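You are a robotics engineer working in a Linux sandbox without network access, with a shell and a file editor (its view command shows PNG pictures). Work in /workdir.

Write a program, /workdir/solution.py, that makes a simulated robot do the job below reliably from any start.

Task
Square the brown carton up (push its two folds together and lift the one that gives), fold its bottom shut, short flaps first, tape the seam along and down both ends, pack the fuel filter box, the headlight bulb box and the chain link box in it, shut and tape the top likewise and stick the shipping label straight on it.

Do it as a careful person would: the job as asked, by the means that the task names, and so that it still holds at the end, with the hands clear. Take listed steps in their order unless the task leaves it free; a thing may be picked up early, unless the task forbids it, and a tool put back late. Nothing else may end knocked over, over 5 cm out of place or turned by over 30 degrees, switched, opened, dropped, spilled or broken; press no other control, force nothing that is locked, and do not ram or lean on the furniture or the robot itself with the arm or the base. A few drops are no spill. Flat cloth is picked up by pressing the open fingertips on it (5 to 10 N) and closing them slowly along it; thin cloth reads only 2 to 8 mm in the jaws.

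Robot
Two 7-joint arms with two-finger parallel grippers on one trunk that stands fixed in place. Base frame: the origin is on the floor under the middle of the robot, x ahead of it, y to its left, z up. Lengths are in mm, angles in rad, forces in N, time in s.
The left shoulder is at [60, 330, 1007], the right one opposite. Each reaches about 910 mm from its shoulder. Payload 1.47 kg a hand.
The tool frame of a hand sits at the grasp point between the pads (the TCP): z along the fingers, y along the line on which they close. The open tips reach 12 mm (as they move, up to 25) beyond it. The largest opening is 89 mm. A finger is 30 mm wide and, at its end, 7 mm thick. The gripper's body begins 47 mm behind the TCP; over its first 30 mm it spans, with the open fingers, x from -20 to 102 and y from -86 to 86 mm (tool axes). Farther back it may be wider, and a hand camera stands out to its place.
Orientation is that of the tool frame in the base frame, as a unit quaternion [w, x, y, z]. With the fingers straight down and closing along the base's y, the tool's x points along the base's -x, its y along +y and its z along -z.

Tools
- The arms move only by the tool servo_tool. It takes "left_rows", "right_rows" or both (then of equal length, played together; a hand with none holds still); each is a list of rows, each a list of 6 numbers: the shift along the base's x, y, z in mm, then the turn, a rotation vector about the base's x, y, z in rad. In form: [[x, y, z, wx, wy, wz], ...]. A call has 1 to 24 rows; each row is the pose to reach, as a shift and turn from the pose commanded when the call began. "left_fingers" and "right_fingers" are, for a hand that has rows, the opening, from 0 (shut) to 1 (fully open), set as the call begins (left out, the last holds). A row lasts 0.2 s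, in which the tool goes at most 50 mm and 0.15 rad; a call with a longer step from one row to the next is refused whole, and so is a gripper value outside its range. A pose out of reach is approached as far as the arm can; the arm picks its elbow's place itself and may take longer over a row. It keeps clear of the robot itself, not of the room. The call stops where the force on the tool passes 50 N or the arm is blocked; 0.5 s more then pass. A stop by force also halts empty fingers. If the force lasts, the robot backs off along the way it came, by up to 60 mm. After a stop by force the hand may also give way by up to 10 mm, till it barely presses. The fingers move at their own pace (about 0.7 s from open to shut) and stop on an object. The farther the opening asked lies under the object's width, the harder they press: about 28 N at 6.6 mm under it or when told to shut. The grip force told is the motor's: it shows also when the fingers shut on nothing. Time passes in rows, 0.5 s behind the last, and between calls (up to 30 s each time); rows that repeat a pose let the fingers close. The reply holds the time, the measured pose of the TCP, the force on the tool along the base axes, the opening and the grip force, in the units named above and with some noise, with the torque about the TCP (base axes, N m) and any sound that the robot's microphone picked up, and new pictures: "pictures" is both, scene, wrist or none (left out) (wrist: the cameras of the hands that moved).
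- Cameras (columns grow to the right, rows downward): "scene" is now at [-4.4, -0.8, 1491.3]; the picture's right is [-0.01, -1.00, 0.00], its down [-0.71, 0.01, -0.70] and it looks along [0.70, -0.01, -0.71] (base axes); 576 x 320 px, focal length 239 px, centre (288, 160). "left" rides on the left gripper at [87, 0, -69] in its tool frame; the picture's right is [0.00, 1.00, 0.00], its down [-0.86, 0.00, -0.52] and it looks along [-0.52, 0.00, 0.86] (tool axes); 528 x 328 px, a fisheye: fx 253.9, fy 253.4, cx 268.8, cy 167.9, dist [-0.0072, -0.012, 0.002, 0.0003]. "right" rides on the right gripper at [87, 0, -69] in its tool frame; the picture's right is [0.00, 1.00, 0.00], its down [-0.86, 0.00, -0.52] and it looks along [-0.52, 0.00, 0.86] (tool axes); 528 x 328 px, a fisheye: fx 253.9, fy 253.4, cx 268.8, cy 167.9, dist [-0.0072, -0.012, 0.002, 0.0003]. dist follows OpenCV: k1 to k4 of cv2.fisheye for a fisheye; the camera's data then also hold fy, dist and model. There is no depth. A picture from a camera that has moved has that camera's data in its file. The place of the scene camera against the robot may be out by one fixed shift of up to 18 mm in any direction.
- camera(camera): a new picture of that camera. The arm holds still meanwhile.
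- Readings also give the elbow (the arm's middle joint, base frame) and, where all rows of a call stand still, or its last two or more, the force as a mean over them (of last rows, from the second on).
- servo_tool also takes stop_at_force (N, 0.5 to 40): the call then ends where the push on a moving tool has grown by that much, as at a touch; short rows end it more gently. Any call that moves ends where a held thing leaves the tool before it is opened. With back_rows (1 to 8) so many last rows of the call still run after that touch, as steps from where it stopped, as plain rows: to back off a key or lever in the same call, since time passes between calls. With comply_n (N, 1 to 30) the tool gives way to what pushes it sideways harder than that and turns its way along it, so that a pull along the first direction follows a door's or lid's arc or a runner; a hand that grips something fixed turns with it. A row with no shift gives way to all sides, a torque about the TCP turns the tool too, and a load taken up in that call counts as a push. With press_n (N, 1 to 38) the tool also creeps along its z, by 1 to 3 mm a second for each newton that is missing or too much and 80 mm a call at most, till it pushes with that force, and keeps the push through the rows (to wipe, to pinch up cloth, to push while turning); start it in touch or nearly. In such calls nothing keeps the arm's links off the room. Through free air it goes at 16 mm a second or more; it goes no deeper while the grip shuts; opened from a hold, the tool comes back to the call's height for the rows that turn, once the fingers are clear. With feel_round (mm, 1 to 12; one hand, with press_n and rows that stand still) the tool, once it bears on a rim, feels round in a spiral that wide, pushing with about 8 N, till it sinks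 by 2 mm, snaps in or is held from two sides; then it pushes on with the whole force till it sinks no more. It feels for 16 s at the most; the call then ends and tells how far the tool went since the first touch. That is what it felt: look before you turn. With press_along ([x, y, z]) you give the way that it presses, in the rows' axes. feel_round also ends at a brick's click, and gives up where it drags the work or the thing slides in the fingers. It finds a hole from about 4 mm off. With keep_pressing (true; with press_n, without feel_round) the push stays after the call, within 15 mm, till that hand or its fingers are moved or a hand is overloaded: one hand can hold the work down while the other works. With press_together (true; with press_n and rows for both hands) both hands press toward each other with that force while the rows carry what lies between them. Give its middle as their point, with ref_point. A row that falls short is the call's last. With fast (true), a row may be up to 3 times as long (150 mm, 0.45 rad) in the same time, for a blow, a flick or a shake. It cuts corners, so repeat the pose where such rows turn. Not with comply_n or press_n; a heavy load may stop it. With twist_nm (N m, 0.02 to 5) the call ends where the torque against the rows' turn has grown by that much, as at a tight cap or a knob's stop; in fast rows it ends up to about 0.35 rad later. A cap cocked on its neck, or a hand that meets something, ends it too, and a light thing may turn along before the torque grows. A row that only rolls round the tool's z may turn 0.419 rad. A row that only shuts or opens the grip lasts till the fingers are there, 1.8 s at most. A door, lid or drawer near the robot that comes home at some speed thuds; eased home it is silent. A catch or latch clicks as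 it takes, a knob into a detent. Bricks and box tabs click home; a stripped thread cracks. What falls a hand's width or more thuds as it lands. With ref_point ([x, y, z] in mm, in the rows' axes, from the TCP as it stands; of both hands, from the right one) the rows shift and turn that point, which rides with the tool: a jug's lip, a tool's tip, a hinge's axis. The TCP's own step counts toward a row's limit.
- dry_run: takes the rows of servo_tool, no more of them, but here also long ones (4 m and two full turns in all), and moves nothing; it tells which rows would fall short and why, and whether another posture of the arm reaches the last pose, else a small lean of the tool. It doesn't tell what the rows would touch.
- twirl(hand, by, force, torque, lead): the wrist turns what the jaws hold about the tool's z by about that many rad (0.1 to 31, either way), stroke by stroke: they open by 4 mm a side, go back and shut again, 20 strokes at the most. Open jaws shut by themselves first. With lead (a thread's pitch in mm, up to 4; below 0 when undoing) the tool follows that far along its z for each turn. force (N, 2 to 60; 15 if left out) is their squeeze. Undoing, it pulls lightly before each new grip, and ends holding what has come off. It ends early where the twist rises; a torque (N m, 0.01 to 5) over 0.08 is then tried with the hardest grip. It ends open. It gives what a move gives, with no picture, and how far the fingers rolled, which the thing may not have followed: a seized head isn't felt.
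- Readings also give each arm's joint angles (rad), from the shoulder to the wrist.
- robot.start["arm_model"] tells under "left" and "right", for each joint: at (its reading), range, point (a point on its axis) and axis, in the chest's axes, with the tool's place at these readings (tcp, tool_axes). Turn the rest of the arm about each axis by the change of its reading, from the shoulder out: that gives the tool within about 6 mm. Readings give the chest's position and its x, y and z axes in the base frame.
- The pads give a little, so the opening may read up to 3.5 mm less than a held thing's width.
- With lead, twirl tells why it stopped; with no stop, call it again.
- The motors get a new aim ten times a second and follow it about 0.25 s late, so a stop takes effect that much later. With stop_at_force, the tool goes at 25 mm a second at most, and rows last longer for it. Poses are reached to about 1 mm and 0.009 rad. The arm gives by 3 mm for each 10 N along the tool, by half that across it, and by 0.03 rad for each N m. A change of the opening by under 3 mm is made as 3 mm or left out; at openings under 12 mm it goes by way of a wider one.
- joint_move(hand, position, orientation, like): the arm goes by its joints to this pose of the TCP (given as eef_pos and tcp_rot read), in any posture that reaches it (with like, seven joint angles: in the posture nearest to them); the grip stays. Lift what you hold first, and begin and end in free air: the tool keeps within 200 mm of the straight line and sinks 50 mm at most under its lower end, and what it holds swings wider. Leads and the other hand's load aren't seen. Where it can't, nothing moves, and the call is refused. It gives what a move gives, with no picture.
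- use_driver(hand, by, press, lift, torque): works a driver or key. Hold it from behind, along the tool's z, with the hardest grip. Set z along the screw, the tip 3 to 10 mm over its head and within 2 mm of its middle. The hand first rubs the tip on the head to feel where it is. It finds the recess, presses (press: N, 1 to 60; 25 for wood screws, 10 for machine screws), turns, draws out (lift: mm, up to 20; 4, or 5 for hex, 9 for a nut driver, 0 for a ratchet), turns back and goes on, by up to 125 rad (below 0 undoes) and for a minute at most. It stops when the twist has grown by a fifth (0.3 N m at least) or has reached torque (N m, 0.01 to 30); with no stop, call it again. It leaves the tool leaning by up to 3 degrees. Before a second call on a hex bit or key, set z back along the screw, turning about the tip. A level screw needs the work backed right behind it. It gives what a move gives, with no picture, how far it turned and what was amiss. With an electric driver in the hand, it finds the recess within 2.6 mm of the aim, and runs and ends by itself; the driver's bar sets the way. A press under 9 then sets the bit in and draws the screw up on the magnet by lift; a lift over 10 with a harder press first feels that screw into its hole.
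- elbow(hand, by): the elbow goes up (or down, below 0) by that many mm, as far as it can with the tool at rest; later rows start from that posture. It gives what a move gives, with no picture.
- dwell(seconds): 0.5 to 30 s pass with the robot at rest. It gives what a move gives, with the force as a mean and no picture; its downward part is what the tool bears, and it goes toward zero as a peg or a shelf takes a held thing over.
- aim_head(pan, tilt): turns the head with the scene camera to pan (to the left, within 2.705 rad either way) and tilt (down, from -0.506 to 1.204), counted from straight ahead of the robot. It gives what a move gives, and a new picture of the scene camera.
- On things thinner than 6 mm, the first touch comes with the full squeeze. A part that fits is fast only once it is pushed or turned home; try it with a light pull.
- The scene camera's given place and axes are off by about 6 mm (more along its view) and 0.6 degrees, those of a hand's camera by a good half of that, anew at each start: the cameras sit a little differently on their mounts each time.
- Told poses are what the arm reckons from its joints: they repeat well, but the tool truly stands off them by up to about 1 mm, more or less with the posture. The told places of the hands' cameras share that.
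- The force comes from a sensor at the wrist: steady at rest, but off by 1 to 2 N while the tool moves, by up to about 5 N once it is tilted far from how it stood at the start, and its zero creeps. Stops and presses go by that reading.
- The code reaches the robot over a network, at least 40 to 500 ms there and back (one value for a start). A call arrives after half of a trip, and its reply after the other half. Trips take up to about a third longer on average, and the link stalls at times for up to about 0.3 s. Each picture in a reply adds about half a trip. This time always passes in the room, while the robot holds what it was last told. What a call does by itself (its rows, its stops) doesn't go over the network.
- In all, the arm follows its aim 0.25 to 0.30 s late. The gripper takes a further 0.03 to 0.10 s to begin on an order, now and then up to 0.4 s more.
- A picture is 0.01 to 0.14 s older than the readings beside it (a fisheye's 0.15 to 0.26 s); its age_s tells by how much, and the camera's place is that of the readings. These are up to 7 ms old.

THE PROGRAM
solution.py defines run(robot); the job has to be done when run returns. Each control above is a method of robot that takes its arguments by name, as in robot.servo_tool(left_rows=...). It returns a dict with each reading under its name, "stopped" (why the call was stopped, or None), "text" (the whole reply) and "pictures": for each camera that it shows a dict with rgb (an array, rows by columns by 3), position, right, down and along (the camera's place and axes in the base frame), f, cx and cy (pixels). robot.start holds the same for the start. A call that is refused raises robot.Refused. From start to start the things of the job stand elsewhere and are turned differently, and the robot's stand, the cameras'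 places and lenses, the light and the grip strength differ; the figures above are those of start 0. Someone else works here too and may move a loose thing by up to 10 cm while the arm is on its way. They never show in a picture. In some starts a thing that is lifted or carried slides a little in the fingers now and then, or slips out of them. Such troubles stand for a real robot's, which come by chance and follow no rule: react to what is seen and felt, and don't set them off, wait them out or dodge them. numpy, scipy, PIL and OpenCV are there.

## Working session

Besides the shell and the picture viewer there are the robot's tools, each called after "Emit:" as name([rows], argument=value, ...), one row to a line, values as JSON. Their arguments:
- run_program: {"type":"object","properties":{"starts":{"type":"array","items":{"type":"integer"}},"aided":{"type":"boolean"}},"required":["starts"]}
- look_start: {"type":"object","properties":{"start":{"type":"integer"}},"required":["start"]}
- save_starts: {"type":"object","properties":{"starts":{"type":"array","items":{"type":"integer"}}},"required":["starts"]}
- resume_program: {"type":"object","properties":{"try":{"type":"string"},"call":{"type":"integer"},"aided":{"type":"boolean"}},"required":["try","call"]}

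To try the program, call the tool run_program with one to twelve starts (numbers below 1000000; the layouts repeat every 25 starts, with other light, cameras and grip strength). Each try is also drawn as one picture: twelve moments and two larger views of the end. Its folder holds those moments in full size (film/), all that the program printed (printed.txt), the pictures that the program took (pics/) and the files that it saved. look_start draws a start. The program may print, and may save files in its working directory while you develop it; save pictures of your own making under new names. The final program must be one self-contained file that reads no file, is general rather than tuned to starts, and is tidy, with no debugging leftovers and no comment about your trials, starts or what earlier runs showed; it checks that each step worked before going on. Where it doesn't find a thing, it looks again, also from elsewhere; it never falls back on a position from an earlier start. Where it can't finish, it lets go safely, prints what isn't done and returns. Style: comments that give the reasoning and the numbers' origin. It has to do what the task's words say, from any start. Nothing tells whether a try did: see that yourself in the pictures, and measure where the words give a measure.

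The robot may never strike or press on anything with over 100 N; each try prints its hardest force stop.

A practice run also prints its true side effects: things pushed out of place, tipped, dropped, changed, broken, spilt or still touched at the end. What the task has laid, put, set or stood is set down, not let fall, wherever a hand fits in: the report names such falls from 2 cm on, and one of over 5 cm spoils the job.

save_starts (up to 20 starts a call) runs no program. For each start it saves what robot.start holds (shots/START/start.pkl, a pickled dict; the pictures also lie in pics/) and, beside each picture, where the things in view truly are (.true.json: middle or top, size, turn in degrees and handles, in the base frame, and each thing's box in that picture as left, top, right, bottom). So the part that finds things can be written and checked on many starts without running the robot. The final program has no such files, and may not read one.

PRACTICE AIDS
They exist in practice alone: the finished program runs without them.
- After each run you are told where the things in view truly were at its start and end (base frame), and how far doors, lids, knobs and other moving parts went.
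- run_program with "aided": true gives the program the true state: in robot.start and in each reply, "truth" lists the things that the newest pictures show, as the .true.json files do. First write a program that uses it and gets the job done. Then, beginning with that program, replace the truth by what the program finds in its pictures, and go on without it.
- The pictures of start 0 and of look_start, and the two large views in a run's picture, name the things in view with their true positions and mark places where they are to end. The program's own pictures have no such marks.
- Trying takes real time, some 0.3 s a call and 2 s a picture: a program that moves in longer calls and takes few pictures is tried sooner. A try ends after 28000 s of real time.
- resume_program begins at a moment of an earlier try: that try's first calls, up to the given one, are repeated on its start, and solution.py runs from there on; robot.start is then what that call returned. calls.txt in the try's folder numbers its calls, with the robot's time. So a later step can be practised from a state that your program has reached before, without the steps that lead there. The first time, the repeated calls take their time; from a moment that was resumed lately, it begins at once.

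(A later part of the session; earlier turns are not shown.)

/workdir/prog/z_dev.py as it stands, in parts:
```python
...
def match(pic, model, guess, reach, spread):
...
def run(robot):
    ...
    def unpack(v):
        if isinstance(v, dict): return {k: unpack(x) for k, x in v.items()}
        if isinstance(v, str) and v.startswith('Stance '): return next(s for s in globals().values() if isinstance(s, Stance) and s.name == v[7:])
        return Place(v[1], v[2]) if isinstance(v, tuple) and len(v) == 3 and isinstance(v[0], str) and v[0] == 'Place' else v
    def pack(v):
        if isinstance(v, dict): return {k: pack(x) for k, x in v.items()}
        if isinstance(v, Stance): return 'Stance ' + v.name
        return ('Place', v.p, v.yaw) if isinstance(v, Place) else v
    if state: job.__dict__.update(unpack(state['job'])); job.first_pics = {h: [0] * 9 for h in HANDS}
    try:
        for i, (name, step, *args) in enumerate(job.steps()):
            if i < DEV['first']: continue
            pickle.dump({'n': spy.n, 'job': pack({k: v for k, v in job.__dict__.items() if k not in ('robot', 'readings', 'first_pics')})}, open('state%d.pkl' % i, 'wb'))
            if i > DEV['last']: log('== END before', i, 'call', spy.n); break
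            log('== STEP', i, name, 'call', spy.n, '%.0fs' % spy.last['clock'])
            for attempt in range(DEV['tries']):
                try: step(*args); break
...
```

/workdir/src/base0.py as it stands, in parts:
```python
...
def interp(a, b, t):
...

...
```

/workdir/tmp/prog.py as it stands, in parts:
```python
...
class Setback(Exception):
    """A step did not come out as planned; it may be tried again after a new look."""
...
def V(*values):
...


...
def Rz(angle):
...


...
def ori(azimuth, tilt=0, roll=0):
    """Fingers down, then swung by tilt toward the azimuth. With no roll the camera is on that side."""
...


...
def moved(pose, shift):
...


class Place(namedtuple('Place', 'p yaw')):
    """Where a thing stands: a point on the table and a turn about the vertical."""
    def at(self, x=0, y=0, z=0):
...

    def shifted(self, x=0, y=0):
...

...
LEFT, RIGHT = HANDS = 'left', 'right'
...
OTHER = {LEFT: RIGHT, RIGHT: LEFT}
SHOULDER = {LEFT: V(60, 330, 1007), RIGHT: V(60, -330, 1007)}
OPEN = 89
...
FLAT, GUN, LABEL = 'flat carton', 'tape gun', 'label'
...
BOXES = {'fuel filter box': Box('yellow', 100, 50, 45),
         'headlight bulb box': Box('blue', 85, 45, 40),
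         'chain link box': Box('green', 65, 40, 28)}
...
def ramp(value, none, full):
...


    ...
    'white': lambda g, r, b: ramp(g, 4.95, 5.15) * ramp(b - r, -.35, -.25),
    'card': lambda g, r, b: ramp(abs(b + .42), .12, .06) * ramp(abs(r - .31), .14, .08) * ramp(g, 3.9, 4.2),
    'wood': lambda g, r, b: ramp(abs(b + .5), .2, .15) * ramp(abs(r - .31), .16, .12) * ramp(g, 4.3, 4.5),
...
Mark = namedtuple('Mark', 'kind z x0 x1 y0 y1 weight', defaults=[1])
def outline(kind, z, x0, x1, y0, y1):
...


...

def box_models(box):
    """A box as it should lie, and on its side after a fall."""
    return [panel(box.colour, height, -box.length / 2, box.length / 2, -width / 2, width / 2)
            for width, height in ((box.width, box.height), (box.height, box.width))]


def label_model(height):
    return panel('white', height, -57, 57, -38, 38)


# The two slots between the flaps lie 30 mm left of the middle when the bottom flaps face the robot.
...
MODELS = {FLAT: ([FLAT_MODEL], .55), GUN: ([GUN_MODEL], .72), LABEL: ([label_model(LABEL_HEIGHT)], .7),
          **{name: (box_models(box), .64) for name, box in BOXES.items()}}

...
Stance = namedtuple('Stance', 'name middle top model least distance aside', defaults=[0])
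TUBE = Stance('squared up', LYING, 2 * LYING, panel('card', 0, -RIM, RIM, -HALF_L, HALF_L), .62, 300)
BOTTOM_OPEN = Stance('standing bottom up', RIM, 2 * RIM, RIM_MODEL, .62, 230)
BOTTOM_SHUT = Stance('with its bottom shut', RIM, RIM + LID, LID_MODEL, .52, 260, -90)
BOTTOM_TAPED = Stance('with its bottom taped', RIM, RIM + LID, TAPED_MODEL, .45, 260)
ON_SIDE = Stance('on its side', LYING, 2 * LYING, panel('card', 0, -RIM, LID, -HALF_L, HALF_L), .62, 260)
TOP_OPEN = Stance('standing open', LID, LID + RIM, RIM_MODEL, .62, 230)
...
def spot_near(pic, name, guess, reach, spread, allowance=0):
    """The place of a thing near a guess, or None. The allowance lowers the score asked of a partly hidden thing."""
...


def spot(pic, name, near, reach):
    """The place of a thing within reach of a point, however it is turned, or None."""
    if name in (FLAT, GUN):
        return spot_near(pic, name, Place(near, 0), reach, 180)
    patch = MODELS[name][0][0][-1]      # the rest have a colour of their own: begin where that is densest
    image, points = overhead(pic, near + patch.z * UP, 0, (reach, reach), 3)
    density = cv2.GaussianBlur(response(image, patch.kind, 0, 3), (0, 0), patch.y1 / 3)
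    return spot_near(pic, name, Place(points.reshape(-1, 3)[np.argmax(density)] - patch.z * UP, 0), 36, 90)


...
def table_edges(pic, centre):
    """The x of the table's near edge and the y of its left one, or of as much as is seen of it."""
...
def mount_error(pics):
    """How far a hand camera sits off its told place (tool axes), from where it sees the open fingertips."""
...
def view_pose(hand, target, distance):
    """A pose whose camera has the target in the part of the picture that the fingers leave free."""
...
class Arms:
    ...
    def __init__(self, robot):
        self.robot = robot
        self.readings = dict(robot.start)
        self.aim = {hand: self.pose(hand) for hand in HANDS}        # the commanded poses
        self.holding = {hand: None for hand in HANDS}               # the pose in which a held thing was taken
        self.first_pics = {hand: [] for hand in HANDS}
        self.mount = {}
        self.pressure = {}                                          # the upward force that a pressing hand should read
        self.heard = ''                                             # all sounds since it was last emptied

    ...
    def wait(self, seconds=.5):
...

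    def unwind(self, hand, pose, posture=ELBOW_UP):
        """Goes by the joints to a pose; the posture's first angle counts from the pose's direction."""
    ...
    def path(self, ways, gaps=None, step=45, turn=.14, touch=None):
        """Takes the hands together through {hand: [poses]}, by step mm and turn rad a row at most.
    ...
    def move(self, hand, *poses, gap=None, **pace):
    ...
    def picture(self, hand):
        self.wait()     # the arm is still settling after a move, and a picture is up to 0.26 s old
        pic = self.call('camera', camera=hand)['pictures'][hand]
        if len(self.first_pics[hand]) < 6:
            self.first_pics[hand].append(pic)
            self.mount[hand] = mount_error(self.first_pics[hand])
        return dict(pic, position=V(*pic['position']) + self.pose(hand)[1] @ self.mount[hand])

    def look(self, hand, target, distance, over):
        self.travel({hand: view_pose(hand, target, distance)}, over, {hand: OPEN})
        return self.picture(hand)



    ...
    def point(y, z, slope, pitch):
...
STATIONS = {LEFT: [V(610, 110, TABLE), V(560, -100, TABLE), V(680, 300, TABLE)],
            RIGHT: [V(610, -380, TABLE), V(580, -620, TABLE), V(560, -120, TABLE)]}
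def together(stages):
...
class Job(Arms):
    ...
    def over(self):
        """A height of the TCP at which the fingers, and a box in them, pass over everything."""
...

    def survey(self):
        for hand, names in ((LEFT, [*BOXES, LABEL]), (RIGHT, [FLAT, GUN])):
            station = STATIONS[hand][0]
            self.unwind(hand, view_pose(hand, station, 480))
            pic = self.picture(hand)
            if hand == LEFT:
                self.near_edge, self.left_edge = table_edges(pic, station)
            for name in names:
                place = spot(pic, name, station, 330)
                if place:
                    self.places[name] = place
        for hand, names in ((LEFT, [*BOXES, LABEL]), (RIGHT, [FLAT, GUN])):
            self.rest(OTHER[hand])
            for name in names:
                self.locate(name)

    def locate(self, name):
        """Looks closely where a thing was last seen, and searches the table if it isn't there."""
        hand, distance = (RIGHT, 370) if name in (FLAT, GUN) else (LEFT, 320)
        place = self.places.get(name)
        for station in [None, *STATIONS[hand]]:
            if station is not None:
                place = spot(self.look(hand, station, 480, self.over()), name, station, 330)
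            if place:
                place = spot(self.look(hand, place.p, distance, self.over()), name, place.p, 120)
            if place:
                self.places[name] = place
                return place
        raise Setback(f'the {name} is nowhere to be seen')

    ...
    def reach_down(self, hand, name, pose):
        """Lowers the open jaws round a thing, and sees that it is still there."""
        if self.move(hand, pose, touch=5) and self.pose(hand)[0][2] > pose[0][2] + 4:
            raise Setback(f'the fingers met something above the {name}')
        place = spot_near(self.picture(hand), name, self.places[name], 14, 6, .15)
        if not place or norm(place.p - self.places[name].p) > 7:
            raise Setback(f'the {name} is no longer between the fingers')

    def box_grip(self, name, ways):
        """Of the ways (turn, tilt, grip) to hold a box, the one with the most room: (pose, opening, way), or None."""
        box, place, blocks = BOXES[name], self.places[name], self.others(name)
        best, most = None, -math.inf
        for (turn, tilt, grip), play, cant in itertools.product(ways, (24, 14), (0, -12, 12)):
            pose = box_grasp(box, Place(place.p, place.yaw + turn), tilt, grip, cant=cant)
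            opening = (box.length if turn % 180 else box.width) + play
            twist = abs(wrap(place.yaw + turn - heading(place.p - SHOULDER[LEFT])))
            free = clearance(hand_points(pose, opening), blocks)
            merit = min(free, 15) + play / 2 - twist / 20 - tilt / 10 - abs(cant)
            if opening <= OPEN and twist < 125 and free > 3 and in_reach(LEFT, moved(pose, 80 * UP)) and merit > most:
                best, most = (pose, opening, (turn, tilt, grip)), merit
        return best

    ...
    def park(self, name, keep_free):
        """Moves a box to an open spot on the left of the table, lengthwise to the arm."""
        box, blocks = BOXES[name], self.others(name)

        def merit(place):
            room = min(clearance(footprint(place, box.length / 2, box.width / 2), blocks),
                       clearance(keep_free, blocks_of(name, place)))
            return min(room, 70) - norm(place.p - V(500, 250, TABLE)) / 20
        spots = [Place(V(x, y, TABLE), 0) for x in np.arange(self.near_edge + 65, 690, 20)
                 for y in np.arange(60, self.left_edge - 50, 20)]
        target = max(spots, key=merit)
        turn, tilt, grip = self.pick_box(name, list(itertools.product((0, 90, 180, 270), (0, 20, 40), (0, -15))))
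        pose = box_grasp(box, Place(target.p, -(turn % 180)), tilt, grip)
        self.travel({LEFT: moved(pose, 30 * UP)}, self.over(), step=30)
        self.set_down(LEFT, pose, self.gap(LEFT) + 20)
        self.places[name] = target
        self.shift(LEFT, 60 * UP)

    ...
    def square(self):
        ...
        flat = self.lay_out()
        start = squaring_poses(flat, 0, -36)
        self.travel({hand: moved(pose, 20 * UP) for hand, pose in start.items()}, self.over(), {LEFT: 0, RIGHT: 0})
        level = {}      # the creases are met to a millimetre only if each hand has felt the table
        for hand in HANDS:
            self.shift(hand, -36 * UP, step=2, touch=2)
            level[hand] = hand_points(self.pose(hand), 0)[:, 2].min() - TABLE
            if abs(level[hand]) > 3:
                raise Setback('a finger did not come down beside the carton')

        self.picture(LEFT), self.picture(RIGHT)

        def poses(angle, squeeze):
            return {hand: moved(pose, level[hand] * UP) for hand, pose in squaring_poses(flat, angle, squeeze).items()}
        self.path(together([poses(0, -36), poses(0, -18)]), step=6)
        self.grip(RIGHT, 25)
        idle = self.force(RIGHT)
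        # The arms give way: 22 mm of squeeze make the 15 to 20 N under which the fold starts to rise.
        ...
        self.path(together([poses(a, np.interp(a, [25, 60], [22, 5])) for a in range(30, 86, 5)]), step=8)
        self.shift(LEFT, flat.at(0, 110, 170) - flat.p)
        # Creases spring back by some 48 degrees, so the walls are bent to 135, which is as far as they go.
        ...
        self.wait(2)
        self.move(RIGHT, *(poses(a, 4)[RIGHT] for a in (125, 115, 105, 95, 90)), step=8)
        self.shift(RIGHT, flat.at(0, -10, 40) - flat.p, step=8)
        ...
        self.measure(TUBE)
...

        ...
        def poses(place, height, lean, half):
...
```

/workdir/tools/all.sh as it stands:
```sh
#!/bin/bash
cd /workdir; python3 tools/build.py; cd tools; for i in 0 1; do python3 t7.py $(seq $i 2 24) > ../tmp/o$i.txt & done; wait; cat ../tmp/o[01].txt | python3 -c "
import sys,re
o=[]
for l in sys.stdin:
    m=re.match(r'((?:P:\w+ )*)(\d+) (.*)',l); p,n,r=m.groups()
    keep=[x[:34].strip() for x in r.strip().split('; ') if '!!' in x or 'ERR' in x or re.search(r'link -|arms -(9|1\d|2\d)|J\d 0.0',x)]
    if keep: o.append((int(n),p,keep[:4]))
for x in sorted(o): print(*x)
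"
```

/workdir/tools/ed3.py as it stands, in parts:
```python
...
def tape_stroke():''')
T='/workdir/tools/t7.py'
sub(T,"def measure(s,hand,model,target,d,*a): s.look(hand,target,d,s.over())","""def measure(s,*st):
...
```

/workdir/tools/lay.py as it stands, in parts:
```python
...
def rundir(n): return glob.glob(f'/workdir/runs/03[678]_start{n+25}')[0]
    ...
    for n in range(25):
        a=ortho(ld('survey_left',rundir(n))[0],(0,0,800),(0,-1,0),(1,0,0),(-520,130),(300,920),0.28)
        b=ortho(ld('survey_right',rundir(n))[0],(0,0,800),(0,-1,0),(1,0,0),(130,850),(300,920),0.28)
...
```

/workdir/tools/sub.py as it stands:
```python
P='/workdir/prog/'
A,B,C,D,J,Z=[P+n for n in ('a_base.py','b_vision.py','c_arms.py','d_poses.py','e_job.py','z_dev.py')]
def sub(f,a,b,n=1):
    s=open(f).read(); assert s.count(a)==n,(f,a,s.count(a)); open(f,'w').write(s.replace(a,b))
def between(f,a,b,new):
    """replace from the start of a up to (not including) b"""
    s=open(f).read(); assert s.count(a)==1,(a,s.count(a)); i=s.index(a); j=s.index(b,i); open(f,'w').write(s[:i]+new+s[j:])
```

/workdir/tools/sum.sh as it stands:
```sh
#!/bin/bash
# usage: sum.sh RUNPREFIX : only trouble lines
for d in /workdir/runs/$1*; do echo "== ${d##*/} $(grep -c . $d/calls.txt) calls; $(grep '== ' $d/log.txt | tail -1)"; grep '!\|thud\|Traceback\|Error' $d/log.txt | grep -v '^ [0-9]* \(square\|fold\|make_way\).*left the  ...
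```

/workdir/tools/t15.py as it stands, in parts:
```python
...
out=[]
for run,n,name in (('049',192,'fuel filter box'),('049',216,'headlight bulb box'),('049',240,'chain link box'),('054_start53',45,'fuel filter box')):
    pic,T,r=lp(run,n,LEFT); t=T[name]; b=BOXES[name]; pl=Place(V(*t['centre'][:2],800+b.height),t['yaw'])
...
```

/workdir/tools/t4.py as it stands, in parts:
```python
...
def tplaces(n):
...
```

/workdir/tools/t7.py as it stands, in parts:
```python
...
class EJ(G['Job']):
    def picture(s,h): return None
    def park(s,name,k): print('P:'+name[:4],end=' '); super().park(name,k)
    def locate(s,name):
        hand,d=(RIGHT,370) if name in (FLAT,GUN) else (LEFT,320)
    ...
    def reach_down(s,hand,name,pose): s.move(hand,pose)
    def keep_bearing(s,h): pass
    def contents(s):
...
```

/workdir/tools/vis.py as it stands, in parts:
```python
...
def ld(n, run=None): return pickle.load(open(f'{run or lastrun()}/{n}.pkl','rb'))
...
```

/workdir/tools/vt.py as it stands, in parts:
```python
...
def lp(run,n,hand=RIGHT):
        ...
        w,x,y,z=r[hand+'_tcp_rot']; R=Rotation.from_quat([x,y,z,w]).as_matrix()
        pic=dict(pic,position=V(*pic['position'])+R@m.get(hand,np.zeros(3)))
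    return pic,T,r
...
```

View /workdir/tmp/m.png

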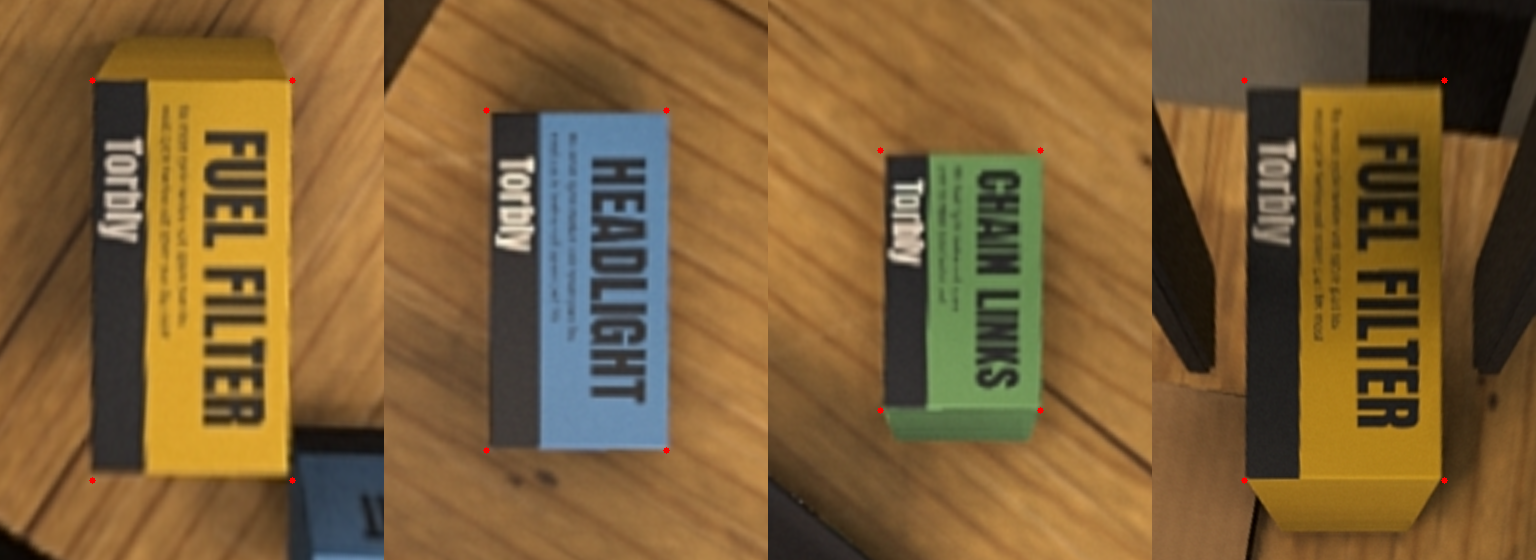

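```bash
cd /workdir/tools; python3 - <<'EOF'
from sub import *
between(B,"def box_models(","def label_model(",'''def box_models(box):
    """A box as it should lie, or on its side after a fall, with its dark band (27 % of a face) to either side."""
    x, models = box.length / 2, []
    for (y, z), side in itertools.product(((box.width / 2, box.height), (box.height / 2, box.width)), (-1, 1)):
        models.append(outline('edge', z, -x, x, -y, y) + [Mark('dark', z, -x, x, *sorted((.46 * side * y, side * y))),
                                                          Mark(box.colour, z, -x, x, *sorted((.46 * side * y, -side * y)), 2)])
    return models


''')
sub(B,"    'card': lambda","    'dark': lambda g, r, b: ramp(g, 4.7, 4.4) * ramp(abs(r) + abs(b), .3, .2),\n    'card': lambda")
sub(B,"patch.y1 / 3)","(patch.y1 - patch.y0) / 5)")
EOF
python3 build.py; cat > t16.py <<'EOF'
from vt import *
from lay import ld,rundir
from t4 import tplaces
import time,glob
def rep(pic,name,P):
    o=[]
    for m in MODELS[name][0]:
        s,p=match(pic,m,P,14,6); o.append((s,(p.p-P.p)@Rz(P.yaw)))
    a=max(o[:2],key=lambda v:v[0]); b=max(o[2:],key=lambda v:v[0]); return a[0],b[0],*a[1][:2],norm(a[1]-b[1]),max(match(pic,m,P.shifted(0,-90),14,6)[0] for m in MODELS[name][0][:2])
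np.set_printoptions(precision=2)
for name in BOXES:
    for view in (name.split()[0],'survey_left'):
        R=[]
        for n in range(25):
            pic=ld(view,rundir(n))[0]; pic['position']=V(*pic['position']); R.append(rep(pic,name,tplaces(n)[name]))
        R=V(*R); w=R[:,1]>R[:,0]
        print(name[:5],view[:6],'top %.2f-%.2f'%(R[:,0].min(),R[:,0].max()),'side wins',w.sum(),R[w,4].round(),'err sd',R[:,2:4].std(0),'max',abs(R[:,2:4]).max(0),'absent %.2f'%R[:,5].max())
for run,n,name in (('049',192,'fuel filter box'),('049',216,'headlight bulb box'),('049',240,'chain link box'),('054_start53',41,'fuel filter box'),('054_start53',45,'fuel filter box')):
    pic,T,r=lp(run,n,LEFT); t=T[name]; print(V(*rep(pic,name,Place(V(*t['centre'][:2],800),t['yaw']))))
EOF
time python3 t16.py
```

```text
fuel  fuel top 0.74-0.81 side wins 0 [] err sd [1.94 2.58] max [4. 7.] absent 0.42
fuel  survey top 0.70-0.77 side wins 5 [2. 6. 3. 3. 1.] err sd [3.36 3.22] max [8.58 8.01] absent 0.35
headl headli top 0.79-0.87 side wins 1 [0.] err sd [2.64 2.38] max [6.5  5.02] absent 0.38
headl survey top 0.76-0.84 side wins 10 [2. 3. 3. 1. 4. 3. 3. 0. 1. 2.] err sd [3.86 3.72] max [ 9.5 15.5] absent 0.45
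chain chain top 0.77-0.84 side wins 0 [] err sd [2.34 2.17] max [4.01 6.01] absent 0.53
chain survey top 0.71-0.80 side wins 1 [9.] err sd [3.27 2.96] max [7.5  6.01] absent 0.41
[ 0.8   0.77 -0.5   0.    8.5   0.23]
[ 0.85  0.83 -0.    1.    0.71  0.36]
[ 0.81  0.83  0.5  -0.   10.2   0.25]
[0.76 0.78 8.49 3.51 3.01 0.29]
[ 0.8   0.8   1.    0.02 10.5   0.34]
real	0m39.489s
user	0m23.456s
sys	0m0.513s
```

```bash
cd /workdir/tools; python3 - <<'EOF'
from sub import *
between(B,"def box_models(","def label_model(",'''def box_models(box):
    """A box as it should lie, or on its side after a fall, with its dark band (27 % of a face) to either side.

    The band's ends tell the top face from the plain end faces.
    """
    x, models = box.length / 2, []
    for (y, z), side in itertools.product(((box.width / 2, box.height), (box.height / 2, box.width)), (-1, 1)):
        band, rest = (sorted((.46 * side * y, s * side * y)) for s in (1, -1))
        models.append(outline('edge', z, -x, x, -y, y)[2:] + outline('edge', z, -x, x, *band)[:2]
                      + [Mark('dark', z, end - 3, end + 3, *band, .5) for end in (3 - x, x - 3)]
                      + [Mark(box.colour, z, -x, x, *rest, 2)])
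    return models


''')
EOF
python3 build.py; python3 t16.py; grep -B1 -A1 '^\. 4[01] ' ../runs/054_start53/log.txt | cut -c1-100
```

```text
fuel  fuel top 0.67-0.80 side wins 1 [1.] err sd [1.89 2.62] max [3.53 7.  ] absent 0.43
fuel  survey top 0.68-0.77 side wins 8 [ 5.  7.  2.  5. 11.  1.  5.  6.] err sd [3.25 3.95] max [ 8.5  14.48] absent 0.41
headl headli top 0.74-0.87 side wins 0 [] err sd [2.62 2.37] max [6. 5.] absent 0.44
headl survey top 0.75-0.85 side wins 11 [7. 3. 2. 2. 1. 2. 3. 1. 1. 1. 1.] err sd [4.84 2.37] max [13.5  5.5] absent 0.45
chain chain top 0.75-0.85 side wins 0 [] err sd [2.34 2.26] max [4.01 6.48] absent 0.55
chain survey top 0.68-0.77 side wins 7 [4. 8. 7. 8. 8. 5. 7.] err sd [3.34 3.1 ] max [7.53 6.53] absent 0.41
[ 0.78  0.74 -1.   -0.02  7.5   0.25]
[0.84 0.8  0.   1.   0.71 0.36]
[ 0.83  0.8   0.52  0.48 10.18  0.25]
[0.72 0.72 9.5  4.03 4.53 0.32]
[ 0.8   0.77  1.    0.02 10.    0.34]
. 39 close_in:854 trav  L[566,-49,930|F -0.2,0.4,-0.1|g89] lw2 C 683,-182,802 y-93 t0  
. 40 close_in:855 wait    
. 41 close_in:855 pict  L[566,-49,930|F -0.4,0.3,-0.3|g89]   
 # match fuel filter box 0.77 561.3,-46.5 6.3 moved -4.8,2.5
```

```bash
cd /workdir/tools; python3 - <<'EOF'
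from sub import *
sub(B,"(box_models(box), .64)","(box_models(box), .6)")
sub(C,"        self.first_pics = {hand: [] for hand in HANDS}\n        self.mount = {}\n","        self.mount = {hand: np.zeros(3) for hand in HANDS}          # how far the cameras sit off their told places\n")
between(C,"        if len(self.first_pics","        return dict(pic, position","")
sub(C,"    def look(self",'''    def calibrate(self, hand, point):
        """Finds how a camera sits, from the open fingertips against three patches of bright table near a point."""
        pics = []
        for shift in (V(0, 70, 250), V(-50, 0, 250), V(0, -70, 250)):
            self.move(hand, (point + shift, ori(0, 45)), gap=OPEN)
            pics.append(self.picture(hand))
        self.mount[hand] = mount_error(pics)

    def look(self''')
between(J,"    def survey(","    def locate(",'''    def survey(self):
        for hand in HANDS:
            self.unwind(hand, view_pose(hand, STATIONS[hand][0], 480))
        for hand, names in ((LEFT, [*BOXES, LABEL]), (RIGHT, [GUN, FLAT])):
            station = STATIONS[hand][0]
            self.rest(OTHER[hand])
            self.calibrate(hand, station)
            pic = self.look(hand, station, 480, self.over())
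            if hand == LEFT:
                self.near_edge, self.left_edge = table_edges(pic, station)
            for name in names:
                self.locate(name, spot(pic, name, station, 330))

''')
sub(J,'''    def locate(self, name):
        """Looks closely where a thing was last seen, and searches the table if it isn't there."""''','''    def locate(self, name, glimpse=None):
        """Looks closely where a thing was last seen, and searches the table if it isn't there."""''')
sub(J,"        place = self.places.get(name)\n","        place = glimpse or self.places.get(name)\n")
between(J,"        place = spot_near(self.picture(hand), name, self.places[name], 14, 6, .15)","    def box_grip(",'''        self.confirm(hand, name, 7)

    def confirm(self, hand, name, tolerance):
        place = spot_near(self.picture(hand), name, self.places[name], 14, 6, .08)
        if not place or norm(place.p - self.places[name].p) > tolerance:
            raise Setback(f'the {name} is no longer at the fingers')

''')
sub(J,"        self.picture(LEFT), self.picture(RIGHT)\n\n","")
sub(J,"""did not come down beside the carton')
""","""did not come down beside the carton')
        self.confirm(LEFT, FLAT, 15)
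""")
between(J,"        self.shift(LEFT, flat.at(0, 110, 170)","        self.move(RIGHT, *(poses(a, 4)[RIGHT] for a in (125",'''        # The left hand has to leave now, so the right one presses down till friction alone holds the carton.
        self.path(together([poses(88, 12)]), step=4)
        self.move(LEFT, *(moved(self.aim[LEFT], flat.at(0, y, z) - flat.p) for y, z in ((12, 0), (110, 170))))
        # Creases spring back by some 48 degrees, so the walls are bent to 135, which is as far as they go.
        self.move(RIGHT, *(poses(a, np.interp(a, [95, 135], [12, 4]))[RIGHT] for a in range(95, 136, 10)), step=8)
        self.wait(2)
''')
sub(Z,"; job.first_pics = {h: [0] * 9 for h in HANDS}","")
sub('/workdir/tools/t7.py',"    def keep_bearing","    def confirm(s,*a): pass\n    def keep_bearing")
EOF
cd ..; python3 tools/build.py 0 12 tries=3; cd tools; python3 t7.py 24 | cut -c1-200
```

```text
P:fuel 24 3:fold:1126 arms 16 13,15; 3:fold:1148 arms -4.3 13,13; 3:fold:1149 arms -4.3 13,13; 4:run_tape:1230 rJ7 0.29 ; 4:hold_aside:1185 arms 6.2 13,13; 4:hold_aside:1187 arms 18 13,13; 8:park:950 
```

Emit:
run_program(starts=[74], aided=true)

```text
start 74: the program ran to its end; ended at 1033 s after 544 calls; force stops 0; side effects: none; picture: runs/055_start74/film.png
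truly, at the start (base frame, mm): brown carton middle [496.0, -234.0, 802.0], turned -85.0 degrees; fuel filter box middle [739.0, -45.0, 822.0], turned 151.0 degrees; brown carton inside top [454.0, -238.0, 879.0], turned -85.0 degrees; headlight bulb box middle [541.0, 228.0, 820.0], turned 42.0 degrees; chain link box middle [418.0, 6.0, 814.0], turned -129.0 degrees; shipping label middle [558.0, -2.0, 875.0], turned -87.0 degrees; label stand middle [575.0, -1.0, 837.0], turned -87.0 degrees; brown carton front bottom flap middle [410.0, -242.0, 802.0], turned to -0.0 degrees (shut 90.0, open 0.0); brown carton left bottom flap middle [411.0, -212.0, 808.0], turned to 0.0 degrees (shut 90.0, open 0.0); brown carton back bottom flap middle [423.0, -391.0, 811.0], turned to 0.0 degrees (shut 90.0, open 0.0); brown carton left wall middle [493.0, -204.0, 808.0], turned to 2.0 degrees (shut 90.0, open 0.0); brown carton back wall middle [509.0, -384.0, 811.0], turned to 178.0 degrees (shut 90.0, open 0.0); brown carton left top flap middle [575.0, -197.0, 808.0], turned to 0.0 degrees (shut 90.0, open 0.0); brown carton front top flap middle [582.0, -227.0, 802.0], turned to -0.0 degrees (shut 90.0, open 0.0); brown carton back top flap middle [595.0, -376.0, 811.0], turned to 0.0 degrees (shut 90.0, open 0.0); red tape gun middle [565.0, -555.0, 829.0], turned 2.0 degrees
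truly, at the end (base frame, mm): brown carton middle [534.0, -210.0, 850.0], turned -90.0 degrees; shipping label middle [558.0, -2.0, 875.0], turned -87.0 degrees; brown carton right wall middle [458.0, -317.0, 850.0], turned to 89.9 degrees (shut 90.0, open 0.0); brown carton right top flap middle [458.0, -279.0, 894.0], turned to 89.7 degrees (shut 90.0, open 0.0); red tape gun middle [569.0, -554.0, 829.0], turned 2.0 degrees; label stand middle [575.0, -1.0, 837.0], turned -87.0 degrees; brown carton left wall middle [457.0, -103.0, 850.0], turned to 89.9 degrees (shut 90.0, open 0.0); brown carton left top flap middle [458.0, -141.0, 894.0], turned to 89.7 degrees (shut 90.0, open 0.0); brown carton back top flap middle [419.0, -210.0, 898.0], turned to 90.0 degrees (shut 90.0, open 0.0); brown carton front top flap middle [496.0, -210.0, 898.0], turned to 90.0 degrees (shut 90.0, open 0.0); brown carton back wall middle [381.0, -210.0, 850.0], turned to 90.1 degrees (shut 90.0, open 0.0)
truly, parts that move: brown carton front bottom flap turns from 90 (shut) to 0 (open) degrees: -0 at the start, -0 to 90.3 on the way, 90 at the end; brown carton left bottom flap turns from 90 (shut) to 0 (open) degrees: 0 at the start, 0 to 90 on the way, 89.7 at the end; brown carton back bottom flap turns from 90 (shut) to 0 (open) degrees: 0 at the start, 0 to 90.3 on the way, 90 at the end; brown carton left wall turns from 90 (shut) to 0 (open) degrees: 2 at the start, 2 to 135 on the way, 89.9 at the end; brown carton back wall turns from 90 (shut) to 0 (open) degrees: 178 at the start, 45 to 178 on the way, 90.1 at the end; brown carton left top flap turns from 90 (shut) to 0 (open) degrees: 0 at the start, 0 to 90 on the way, 89.7 at the end; brown carton front top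 flap turns from 90 (shut) to 0 (open) degrees: -0 at the start, -1 to 90.3 on the way, 90 at the end; brown carton back top flap turns from 90 (shut) to 0 (open) degrees: 0 at the start, -1 to 90.3 on the way, 90 at the end
```

```bash
cd /workdir && tools/sum.sh 055; grep 'square:' runs/055*/log.txt | tail -8 | cut -c1-150; grep '# match\|== STEP\|area\|tape$' runs/055*/log.txt | grep -v 'box' | cut -c1-170
```

```text
== 055_start74 544 calls; 0.26 0.20 0.06 0.63 0.09 0.64 0.29 0.51 0.65 == END before 13 call 542
 181 hold_aside:1182   L[452,-122,1021|F 1.2,0.0,0.4|g46] C 376,-207,924 y-91 t90  !STOP stopped in row 3 (left hand): the held thing left the tool
 240 release_lid:1194   L[349,-154,1039|F 0.2,-0.2,0.2|g0] !short 10 q 0.3,-0.1,0.7,2.2,0.1,0.4,-0.1   
 264 quarter_turn:1074   L[444,-56,934|F 0.6,0.0,0.4|g0] R[438,-364,930|F 0.2,-0.8,-0.7|g0] !q 0.7,-0.8,-1.3,2.8,0.8,0.6,-1.6   
 265 quarter_turn:1076   L[447,-81,935|F 0.9,9.1,1.3|g0] R[440,-340,931|F -0.1,-10.7,-0.4|g0] !q 0.7,-0.8,-1.2,2.8,0.8,0.5,-1.6 C 379,-208,925 y-92 t90  
 284 quarter_turn:1074   L[420,-54,887|F 0.6,-0.5,-0.2|g0] R[425,-362,884|F 1.0,-0.8,-0.4|g0] !q 0.8,-0.7,-1.4,2.8,0.9,0.6,-1.9   
 285 quarter_turn:1076   L[423,-80,888|F 0.1,8.7,1.4|g0] R[426,-338,884|F 0.7,-10.1,-0.5|g0] !q 0.8,-0.8,-1.4,2.8,1.0,0.5,-1.9 C 452,-209,956 y-90 t180  
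 315 park:950 trav  L[393,320,879|F -0.7,-0.4,-0.2|g50] !q -0.0,-0.6,0.1,3.0,0.0,0.4,0.0 lw90 rbf90 C 531,-210,850 y-90 t89 fu 417,320,852 y180 t0  
 317 set_down:923   L[393,320,859|F -0.7,-0.3,-0.4|g50] !q -0.0,-0.5,0.1,3.0,0.0,0.3,0.0 lw90 rbf90 C 531,-210,850 y-90 t89 fu 417,320,832 y180 t0  
 318 set_down:923   L[394,320,849|F -1.3,-0.3,0.8|g50] !q -0.0,-0.4,0.1,3.0,0.0,0.2,0.0 lw90 rbf90 C 531,-210,850 y-90 t89 fu 418,320,823 y180 t0  touch
 319 set_down:927 grip  L[393,320,849|F -0.8,-0.5,0.4|g70] !q -0.0,-0.5,0.1,3.0,0.0,0.2,0.0 lw90 rbf90 C 531,-210,850 y-90 t89 fu 418,320,822 y180 t0  
 320 park:953   L[394,320,910|F -0.9,-1.0,0.1|g70] !q -0.0,-0.7,0.0,2.9,0.0,0.5,0.0   
 530 release_lid:1194   L[354,-155,966|F -0.3,-0.7,0.3|g0] !short 10 q 2.5,0.2,-1.4,2.3,0.5,0.2,-0.3 C 534,-210,850 y-90 t90  
06:00:49
 78 square:1028   L[463,-184,825|F 0.4,5.0,-2.0|g0] R[483,-425,978|F 1.1,-3.3,6.6|g26] lw85 C 475,-311,805 y-85 t2  
 79 square:1030   L[463,-184,825|F 0.2,5.0,-2.5|g0] R[483,-418,979|F -4.8,-4.6,19.9|g26] lw87 C 475,-311,804 y-85 t1  
 80 square:1031   L[454,-78,998|F 0.8,-0.1,-0.4|g0] r[F -4,-4,19] lw86 C 476,-311,802 y-85 t0  
 81 square:1033   R[474,-323,943|F 0.1,-0.7,1.3|g24] lw131 C 475,-323,802 y-85 t0  !STOP stopped in row 16 (right hand): the held thing left the tool;
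 82 square:1033   R[473,-308,936|F -1.4,-3.8,8.2|g24] lw135 C 476,-316,802 y-85 t0  
. 83 square:1034 wait  r[F -1,-3,8]   
 84 square:1035   R[481,-411,979|F 0.4,-0.2,7.1|g24] lw93 C 475,-319,802 y-85 t0  
 85 square:1036   R[481,-420,1015|F 0.3,-0.7,0.1|g24] lw87 C 474,-319,802 y-85 t0  
== STEP 0 find the things call 0 0s
 # match label 0.86 558.1,-2.8 3.0 moved -3.9,-1.8
 # match label 0.87 557.6,-2.7 3.0 moved -6.5,0.1
. # match tape gun 0.91 472.0,-571.0 1.5 moved -138.0,-191.0
 # match tape gun 0.89 471.3,-573.3 1.8 moved -0.7,-2.3
. # match flat carton 0.67 502.2,-306.5 5.1 moved -107.8,73.5
 # match flat carton 0.71 500.8,-307.4 5.3 moved -1.4,-0.9
== STEP 1 square the carton up call 58 91s
 # match flat carton 0.72 500.8,-307.4 5.3 moved 0.0,0.0
 # match flat carton 0.72 471.5,-296.6 4.6 moved -29.3,10.8
 # match flat carton 0.63 468.9,-302.1 4.6 moved -2.6,-5.5
 # match squared up z157 0.78 473.7,-324.3 5.0 moved 0.8,-9.7
== STEP 2 stand it bottom up call 91 166s
 # match squared up z157 0.78 473.8,-325.0 5.3 moved 0.1,-0.7
 # match standing open z248 0.49 466.7,-347.5 5.4 moved -7.0,-23.2
 # match standing open z248 0.80 451.5,-207.8 0.0 moved 1.5,2.2
== STEP 3 fold the bottom shut call 111 213s
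 # match standing open z248 0.80 451.5,-207.8 0.0 moved 0.0,0.0
 # match with its top shut z176 0.77 453.7,-208.5 -0.8 moved 2.2,-0.7
== STEP 4 tape the bottom call 135 271s
 # match tape gun 0.89 470.6,-574.1 1.5 moved -0.7,-0.8
 # match tape gun 0.85 471.4,-574.1 1.0 moved 0.7,0.0
 # match with its top taped z176 0.70 452.1,-210.7 -1.6 moved -1.5,-2.2
0.73 0.73 tape
0.70 0.73 tape
0.29 0.22 0.06 0.65 0.06 0.63 0.24 0.50 0.63 == STEP 5 lay the tape gun aside call 252 463s
 # match tape gun 0.89 472.1,-573.3 2.0 moved 1.5,0.8
== STEP 6 lay the carton on its side call 255 466s
 # match with its top taped z176 0.70 452.1,-211.4 -1.6 moved -0.0,-0.7
 # match on its side z157 0.52 429.4,-219.0 -0.2 moved -22.7,-8.3
 # match on its side z157 0.79 448.5,-209.3 0.7 moved -1.5,0.7
== STEP 7 stand it on its bottom call 278 517s
 # match on its side z157 0.79 448.5,-209.3 0.7 moved 0.0,0.0
 # match standing open z176 0.51 416.0,-201.3 -2.5 moved -32.5,8.0
 # match standing open z176 0.79 455.3,-208.5 0.8 moved 5.3,1.5
 # match standing open z176 0.79 455.3,-207.8 0.8 moved -0.0,0.7
yellow 0 blue 0 green 0 area
yellow 0 blue 0 green 0 area
 # match standing open z176 0.80 455.3,-207.8 0.4 moved 0.0,0.0
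yellow 2800 blue 0 green 0 area
yellow 0 blue 0 green 0 area
 # match standing open z176 0.80 455.3,-207.8 0.4 moved 0.0,0.0
yellow 2808 blue 0 green 0 area
yellow 0 blue 0 green 0 area
 # match standing open z176 0.80 455.3,-207.8 0.4 moved 0.0,0.0
yellow 2812 blue 0 green 0 area
yellow 0 blue 2188 green 0 area
 # match standing open z176 0.80 455.3,-207.8 0.4 moved 0.0,0.0
yellow 2808 blue 0 green 0 area
yellow 0 blue 2196 green 0 area
 # match standing open z176 0.79 454.5,-208.5 0.4 moved -0.7,-0.8
yellow 684 blue 0 green 2332 area
yellow 0 blue 2276 green 0 area
== STEP 11 fold the top shut call 407 779s
 # match standing open z176 0.79 455.3,-208.5 0.4 moved 0.7,0.0
 # match with its top shut z103 0.76 456.0,-210.8 -0.0 moved 0.8,-2.3
== STEP 12 tape the top call 432 841s
 # match tape gun 0.89 471.4,-574.1 1.8 moved -0.7,-0.8
 # match tape gun 0.85 472.1,-574.8 1.8 moved 0.8,-0.7
 # match with its top taped z103 0.69 456.0,-208.5 0.4 moved 0.0,2.3
0.77 0.71 tape
0.76 0.71 tape
```

```bash
cd /workdir/tools; python3 - <<'EOF'
from sub import *
sub(B,"HALF_L), .62, 300)","HALF_L), .68, 300)"); sub(B,"HALF_L), .62, 260)","HALF_L), .68, 260)")
sub(B,"RIM_MODEL, .62","RIM_MODEL, .64",2); sub(B,"LID_MODEL, .52","LID_MODEL, .58",2); sub(B,"TAPED_MODEL, .45","TAPED_MODEL, .52",2)
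sub(J,"poses(88, 12)","poses(88, 10)"); sub(J,"np.interp(a, [95, 135], [12, 4])","np.interp(a, [95, 120], [10, 4])")
sub(J,"""                 for y in np.arange(60, self.left_edge - 50, 20)]""","""                 for y in np.arange(60, self.left_edge - 50, 20) if norm((x, y) - SHOULDER[LEFT][:2]) > 410]""")
EOF
./all.sh; cd ..; python3 tools/build.py 0 14 tries=3
```

```text
(no output)
```

Emit:
run_program(starts=[53,55,57,60,62,68,69,72,50,54,56,71], aided=true)

```text
start 53: the program ran to its end; ended at 777 s after 432 calls; force stops 0; side effects: none; picture: runs/056_start53/film.png
truly, at the start (base frame, mm): fuel filter box middle [561.0, -47.0, 822.0], turned 6.0 degrees; brown carton inside top [641.0, -180.0, 878.0], turned -93.0 degrees; headlight bulb box middle [510.0, 111.0, 820.0], turned 143.0 degrees; chain link box middle [615.0, 76.0, 814.0], turned 151.0 degrees; shipping label middle [719.0, 104.0, 875.0], turned -88.0 degrees; brown carton front bottom flap middle [596.0, -177.0, 802.0], turned to 0.0 degrees (shut 90.0, open 0.0); brown carton left bottom flap middle [602.0, -147.0, 808.0], turned to 0.0 degrees (shut 90.0, open 0.0); brown carton back bottom flap middle [588.0, -327.0, 811.0], turned to 0.0 degrees (shut 90.0, open 0.0); brown carton left wall middle [684.0, -152.0, 808.0], turned to 2.0 degrees (shut 90.0, open 0.0); brown carton back wall middle [674.0, -332.0, 811.0], turned to 178.0 degrees (shut 90.0, open 0.0); brown carton left top flap middle [767.0, -157.0, 808.0], turned to 0.0 degrees (shut 90.0, open 0.0); brown carton front top flap middle [769.0, -187.0, 802.0], turned to 0.0 degrees (shut 90.0, open 0.0); brown carton back top flap middle [760.0, -337.0, 811.0], turned to 0.0 degrees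 (shut 90.0, open 0.0)
truly, at the end (base frame, mm): brown carton middle [621.0, -180.0, 850.0], turned -90.0 degrees; fuel filter box middle [545.0, -131.0, 830.0], turned -89.0 degrees; chain link box middle [613.0, 73.0, 814.0], turned 152.0 degrees; shipping label middle [719.0, 104.0, 875.0], turned -88.0 degrees; brown carton right top flap middle [545.0, -287.0, 933.0], turned to -0.0 degrees (shut 90.0, open 0.0); red tape gun middle [667.0, -540.0, 829.0], turned 16.0 degrees; brown carton left top flap middle [545.0, -73.0, 933.0], turned to 0.0 degrees (shut 90.0, open 0.0); brown carton right wall middle [544.0, -287.0, 851.0], turned to 90.1 degrees (shut 90.0, open 0.0); brown carton back top flap middle [467.0, -180.0, 937.0], turned to -1.1 degrees (shut 90.0, open 0.0); label stand middle [737.0, 105.0, 837.0], turned -88.0 degrees; brown carton left wall middle [544.0, -73.0, 850.0], turned to 90.1 degrees (shut 90.0, open 0.0)
truly, parts that move: brown carton front bottom flap turns from 90 (shut) to 0 (open) degrees: 0 at the start, 0 to 90.3 on the way, 89.9 at the end; brown carton left bottom flap turns from 90 (shut) to 0 (open) degrees: 0 at the start, 0 to 90 on the way, 89.7 at the end; brown carton back bottom flap turns from 90 (shut) to 0 (open) degrees: 0 at the start, 0 to 90.3 on the way, 89.5 at the end; brown carton left wall turns from 90 (shut) to 0 (open) degrees: 2 at the start, 2 to 135 on the way, 90.1 at the end; brown carton back wall turns from 90 (shut) to 0 (open) degrees: 178 at the start, 45 to 178 on the way, 89.9 at the end; brown carton left top flap turns from 90 (shut) to 0 (open) degrees: 0 at the start, 0 to 0 on the way, 0 at the end; brown carton front top flap turns from 90 (shut) to 0 (open) degrees: 0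 at the start, -1.2 to 4.3 on the way, -1.2 at the end; brown carton back top flap turns from 90 (shut) to 0 (open) degrees: 0 at the start, -1.1 to 3 on the way, -1.1 at the end
SETBACK pack the chain link box the jaws missed the chain link box
SETBACK pack the chain link box the jaws missed the chain link box
SETBACK pack the chain link box the jaws missed the chain link box

start 55: the program ran to its end; ended at 1089 s after 587 calls; force stops 0; side effects: none; picture: runs/056_start55/film.png
truly, at the start (base frame, mm): fuel filter box middle [438.0, -33.0, 822.0], turned -86.0 degrees; brown carton inside top [552.0, -222.0, 878.0], turned -103.0 degrees; headlight bulb box middle [535.0, 8.0, 820.0], turned 92.0 degrees; chain link box middle [520.0, 163.0, 814.0], turned -2.0 degrees; shipping label middle [651.0, 123.0, 875.0], turned -110.0 degrees; brown carton front bottom flap middle [509.0, -213.0, 802.0], turned to 0.0 degrees (shut 90.0, open 0.0); brown carton back bottom flap middle [476.0, -359.0, 811.0], turned to 0.0 degrees (shut 90.0, open 0.0); brown carton left bottom flap middle [519.0, -184.0, 808.0], turned to 0.0 degrees (shut 90.0, open 0.0); brown carton left wall middle [600.0, -202.0, 808.0], turned to 2.0 degrees (shut 90.0, open 0.0); brown carton back wall middle [561.0, -378.0, 811.0], turned to 178.0 degrees (shut 90.0, open 0.0); label stand middle [668.0, 117.0, 837.0], turned -110.0 degrees; brown carton left top flap middle [680.0, -220.0, 808.0], turned to 0.0 degrees (shut 90.0, open 0.0); brown carton front top flap middle [678.0, -250.0, 802.0], turned to 0.0 degrees (shut 90.0, open 0.0); brown carton back top flap middle [645.0, -397.0, 811.0], turned to 0.0 degrees (shut 90.0, open 0.0)
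truly, at the end (base frame, mm): brown carton middle [610.0, -208.0, 850.0], turned -89.0 degrees; shipping label middle [535.0, -208.0, 901.0], turned -178.0 degrees; label stand middle [668.0, 117.0, 837.0], turned -110.0 degrees; brown carton left wall middle [531.0, -103.0, 850.0], turned to 89.6 degrees (shut 90.0, open 0.0); brown carton left top flap middle [532.0, -141.0, 894.0], turned to 89.7 degrees (shut 90.0, open 0.0); red tape gun middle [619.0, -583.0, 829.0], turned -5.0 degrees; brown carton front top flap middle [571.0, -209.0, 898.0], turned to 89.9 degrees (shut 90.0, open 0.0); brown carton back top flap middle [494.0, -211.0, 898.0], turned to 89.9 degrees (shut 90.0, open 0.0); brown carton right wall middle [535.0, -317.0, 850.0], turned to 89.6 degrees (shut 90.0, open 0.0); brown carton right top flap middle [534.0, -279.0, 894.0], turned to 89.7 degrees (shut 90.0, open 0.0); brown carton back wall middle [456.0, -212.0, 850.0], turned to 90.4 degrees (shut 90.0, open 0.0)
truly, parts that move: brown carton front bottom flap turns from 90 (shut) to 0 (open) degrees: 0 at the start, 0 to 90.3 on the way, 90 at the end; brown carton back bottom flap turns from 90 (shut) to 0 (open) degrees: 0 at the start, 0 to 90.3 on the way, 90 at the end; brown carton left bottom flap turns from 90 (shut) to 0 (open) degrees: 0 at the start, 0 to 90.5 on the way, 89.7 at the end; brown carton left wall turns from 90 (shut) to 0 (open) degrees: 2 at the start, 2 to 135 on the way, 89.6 at the end; brown carton back wall turns from 90 (shut) to 0 (open) degrees: 178 at the start, 45 to 178 on the way, 90.4 at the end; brown carton left top flap turns from 90 (shut) to 0 (open) degrees: 0 at the start, 0 to 90 on the way, 89.7 at the end; brown carton front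 top flap turns from 90 (shut) to 0 (open) degrees: 0 at the start, -1.2 to 90.3 on the way, 89.9 at the end; brown carton back top flap turns from 90 (shut) to 0 (open) degrees: 0 at the start, -0.5 to 90.3 on the way, 89.9 at the end

start 57: the program ran to its end; ended at 1197 s after 678 calls; force stops 0; side effects: none; picture: runs/056_start57/film.png
truly, at the start (base frame, mm): fuel filter box middle [661.0, 73.0, 822.0], turned 120.0 degrees; brown carton inside top [608.0, -285.0, 878.0], turned -90.0 degrees; headlight bulb box middle [519.0, -46.0, 820.0], turned -167.0 degrees; chain link box middle [628.0, -64.0, 814.0], turned -168.0 degrees; shipping label middle [722.0, -60.0, 875.0], turned -90.0 degrees; brown carton back bottom flap middle [564.0, -435.0, 811.0], turned to 0.0 degrees (shut 90.0, open 0.0); brown carton back wall middle [650.0, -435.0, 811.0], turned to 178.0 degrees (shut 90.0, open 0.0); brown carton front bottom flap middle [564.0, -285.0, 802.0], turned to 0.0 degrees (shut 90.0, open 0.0); brown carton left bottom flap middle [568.0, -255.0, 808.0], turned to 0.0 degrees (shut 90.0, open 0.0); brown carton left wall middle [650.0, -255.0, 808.0], turned to 2.0 degrees (shut 90.0, open 0.0); brown carton back top flap middle [736.0, -435.0, 811.0], turned to 0.0 degrees (shut 90.0, open 0.0); red tape gun middle [659.0, -676.0, 829.0], turned 10.0 degrees; brown carton front top flap middle [736.0, -285.0, 802.0], turned to 0.0 degrees (shut 90.0, open 0.0); brown carton left top flap middle [732.0, -255.0, 808.0], turned to 0.0 degrees (shut 90.0, open 0.0)
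truly, at the end (base frame, mm): brown carton middle [679.0, -192.0, 850.0], turned -92.0 degrees; shipping label middle [729.0, -60.0, 881.0], turned -90.0 degrees; red tape gun middle [662.0, -676.0, 829.0], turned 10.0 degrees; brown carton right top flap middle [599.0, -259.0, 894.0], turned to 89.7 degrees (shut 90.0, open 0.0); brown carton right wall middle [597.0, -297.0, 850.0], turned to 89.3 degrees (shut 90.0, open 0.0)
truly, parts that move: brown carton back bottom flap turns from 90 (shut) to 0 (open) degrees: 0 at the start, 0 to 90.3 on the way, 90 at the end; brown carton back wall turns from 90 (shut) to 0 (open) degrees: 178 at the start, 45 to 178 on the way, 90.7 at the end; brown carton front bottom flap turns from 90 (shut) to 0 (open) degrees: 0 at the start, 0 to 90.3 on the way, 90 at the end; brown carton left bottom flap turns from 90 (shut) to 0 (open) degrees: 0 at the start, 0 to 90 on the way, 89.7 at the end; brown carton left wall turns from 90 (shut) to 0 (open) degrees: 2 at the start, 2 to 135 on the way, 89.3 at the end; brown carton back top flap turns from 90 (shut) to 0 (open) degrees: 0 at the start, -0.6 to 90.3 on the way, 89.9 at the end; brown carton front top flap turns from 90 (shut) to 0 (open) degrees: 0 at the start, -0.6 to 90.3 on the way, 90 at the end; brown carton left top flap turns from 90 (shut) to 0 (open) degrees: 0 at the start, 0 to 90 on the way, 89.7 at the end
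SETBACK stand it bottom up the left hand has lost its load
SETBACK stick the label on the label is still on its stand
SETBACK stick the label on the label is not in the fingers
SETBACK stick the label on a pose is out of reach

start 60: the program ran to its end; ended at 1082 s after 612 calls; force stops 0; side effects: none; picture: runs/056_start60/film.png
truly, at the start (base frame, mm): brown carton middle [540.0, -297.0, 802.0], turned -102.0 degrees; fuel filter box middle [639.0, 143.0, 822.0], turned 117.0 degrees; brown carton inside top [499.0, -289.0, 878.0], turned -102.0 degrees; headlight bulb box middle [484.0, -97.0, 820.0], turned 54.0 degrees; chain link box middle [575.0, -62.0, 814.0], turned 76.0 degrees; shipping label middle [668.0, -39.0, 875.0], turned -87.0 degrees; brown carton front bottom flap middle [456.0, -280.0, 802.0], turned to 0.0 degrees (shut 90.0, open 0.0); brown carton left bottom flap middle [466.0, -251.0, 808.0], turned to 0.0 degrees (shut 90.0, open 0.0); brown carton back bottom flap middle [425.0, -426.0, 811.0], turned to 0.0 degrees (shut 90.0, open 0.0); brown carton left wall middle [547.0, -268.0, 808.0], turned to 2.0 degrees (shut 90.0, open 0.0); brown carton back wall middle [510.0, -444.0, 811.0], turned to 178.0 degrees (shut 90.0, open 0.0); brown carton left top flap middle [627.0, -285.0, 808.0], turned to 0.0 degrees (shut 90.0, open 0.0); brown carton front top flap middle [625.0, -315.0, 802.0], turned to 0.0 degrees (shut 90.0, open 0.0); brown carton back top flap middle [594.0, -462.0, 811.0], turned to 0.0 degrees (shut 90.0, open 0.0)
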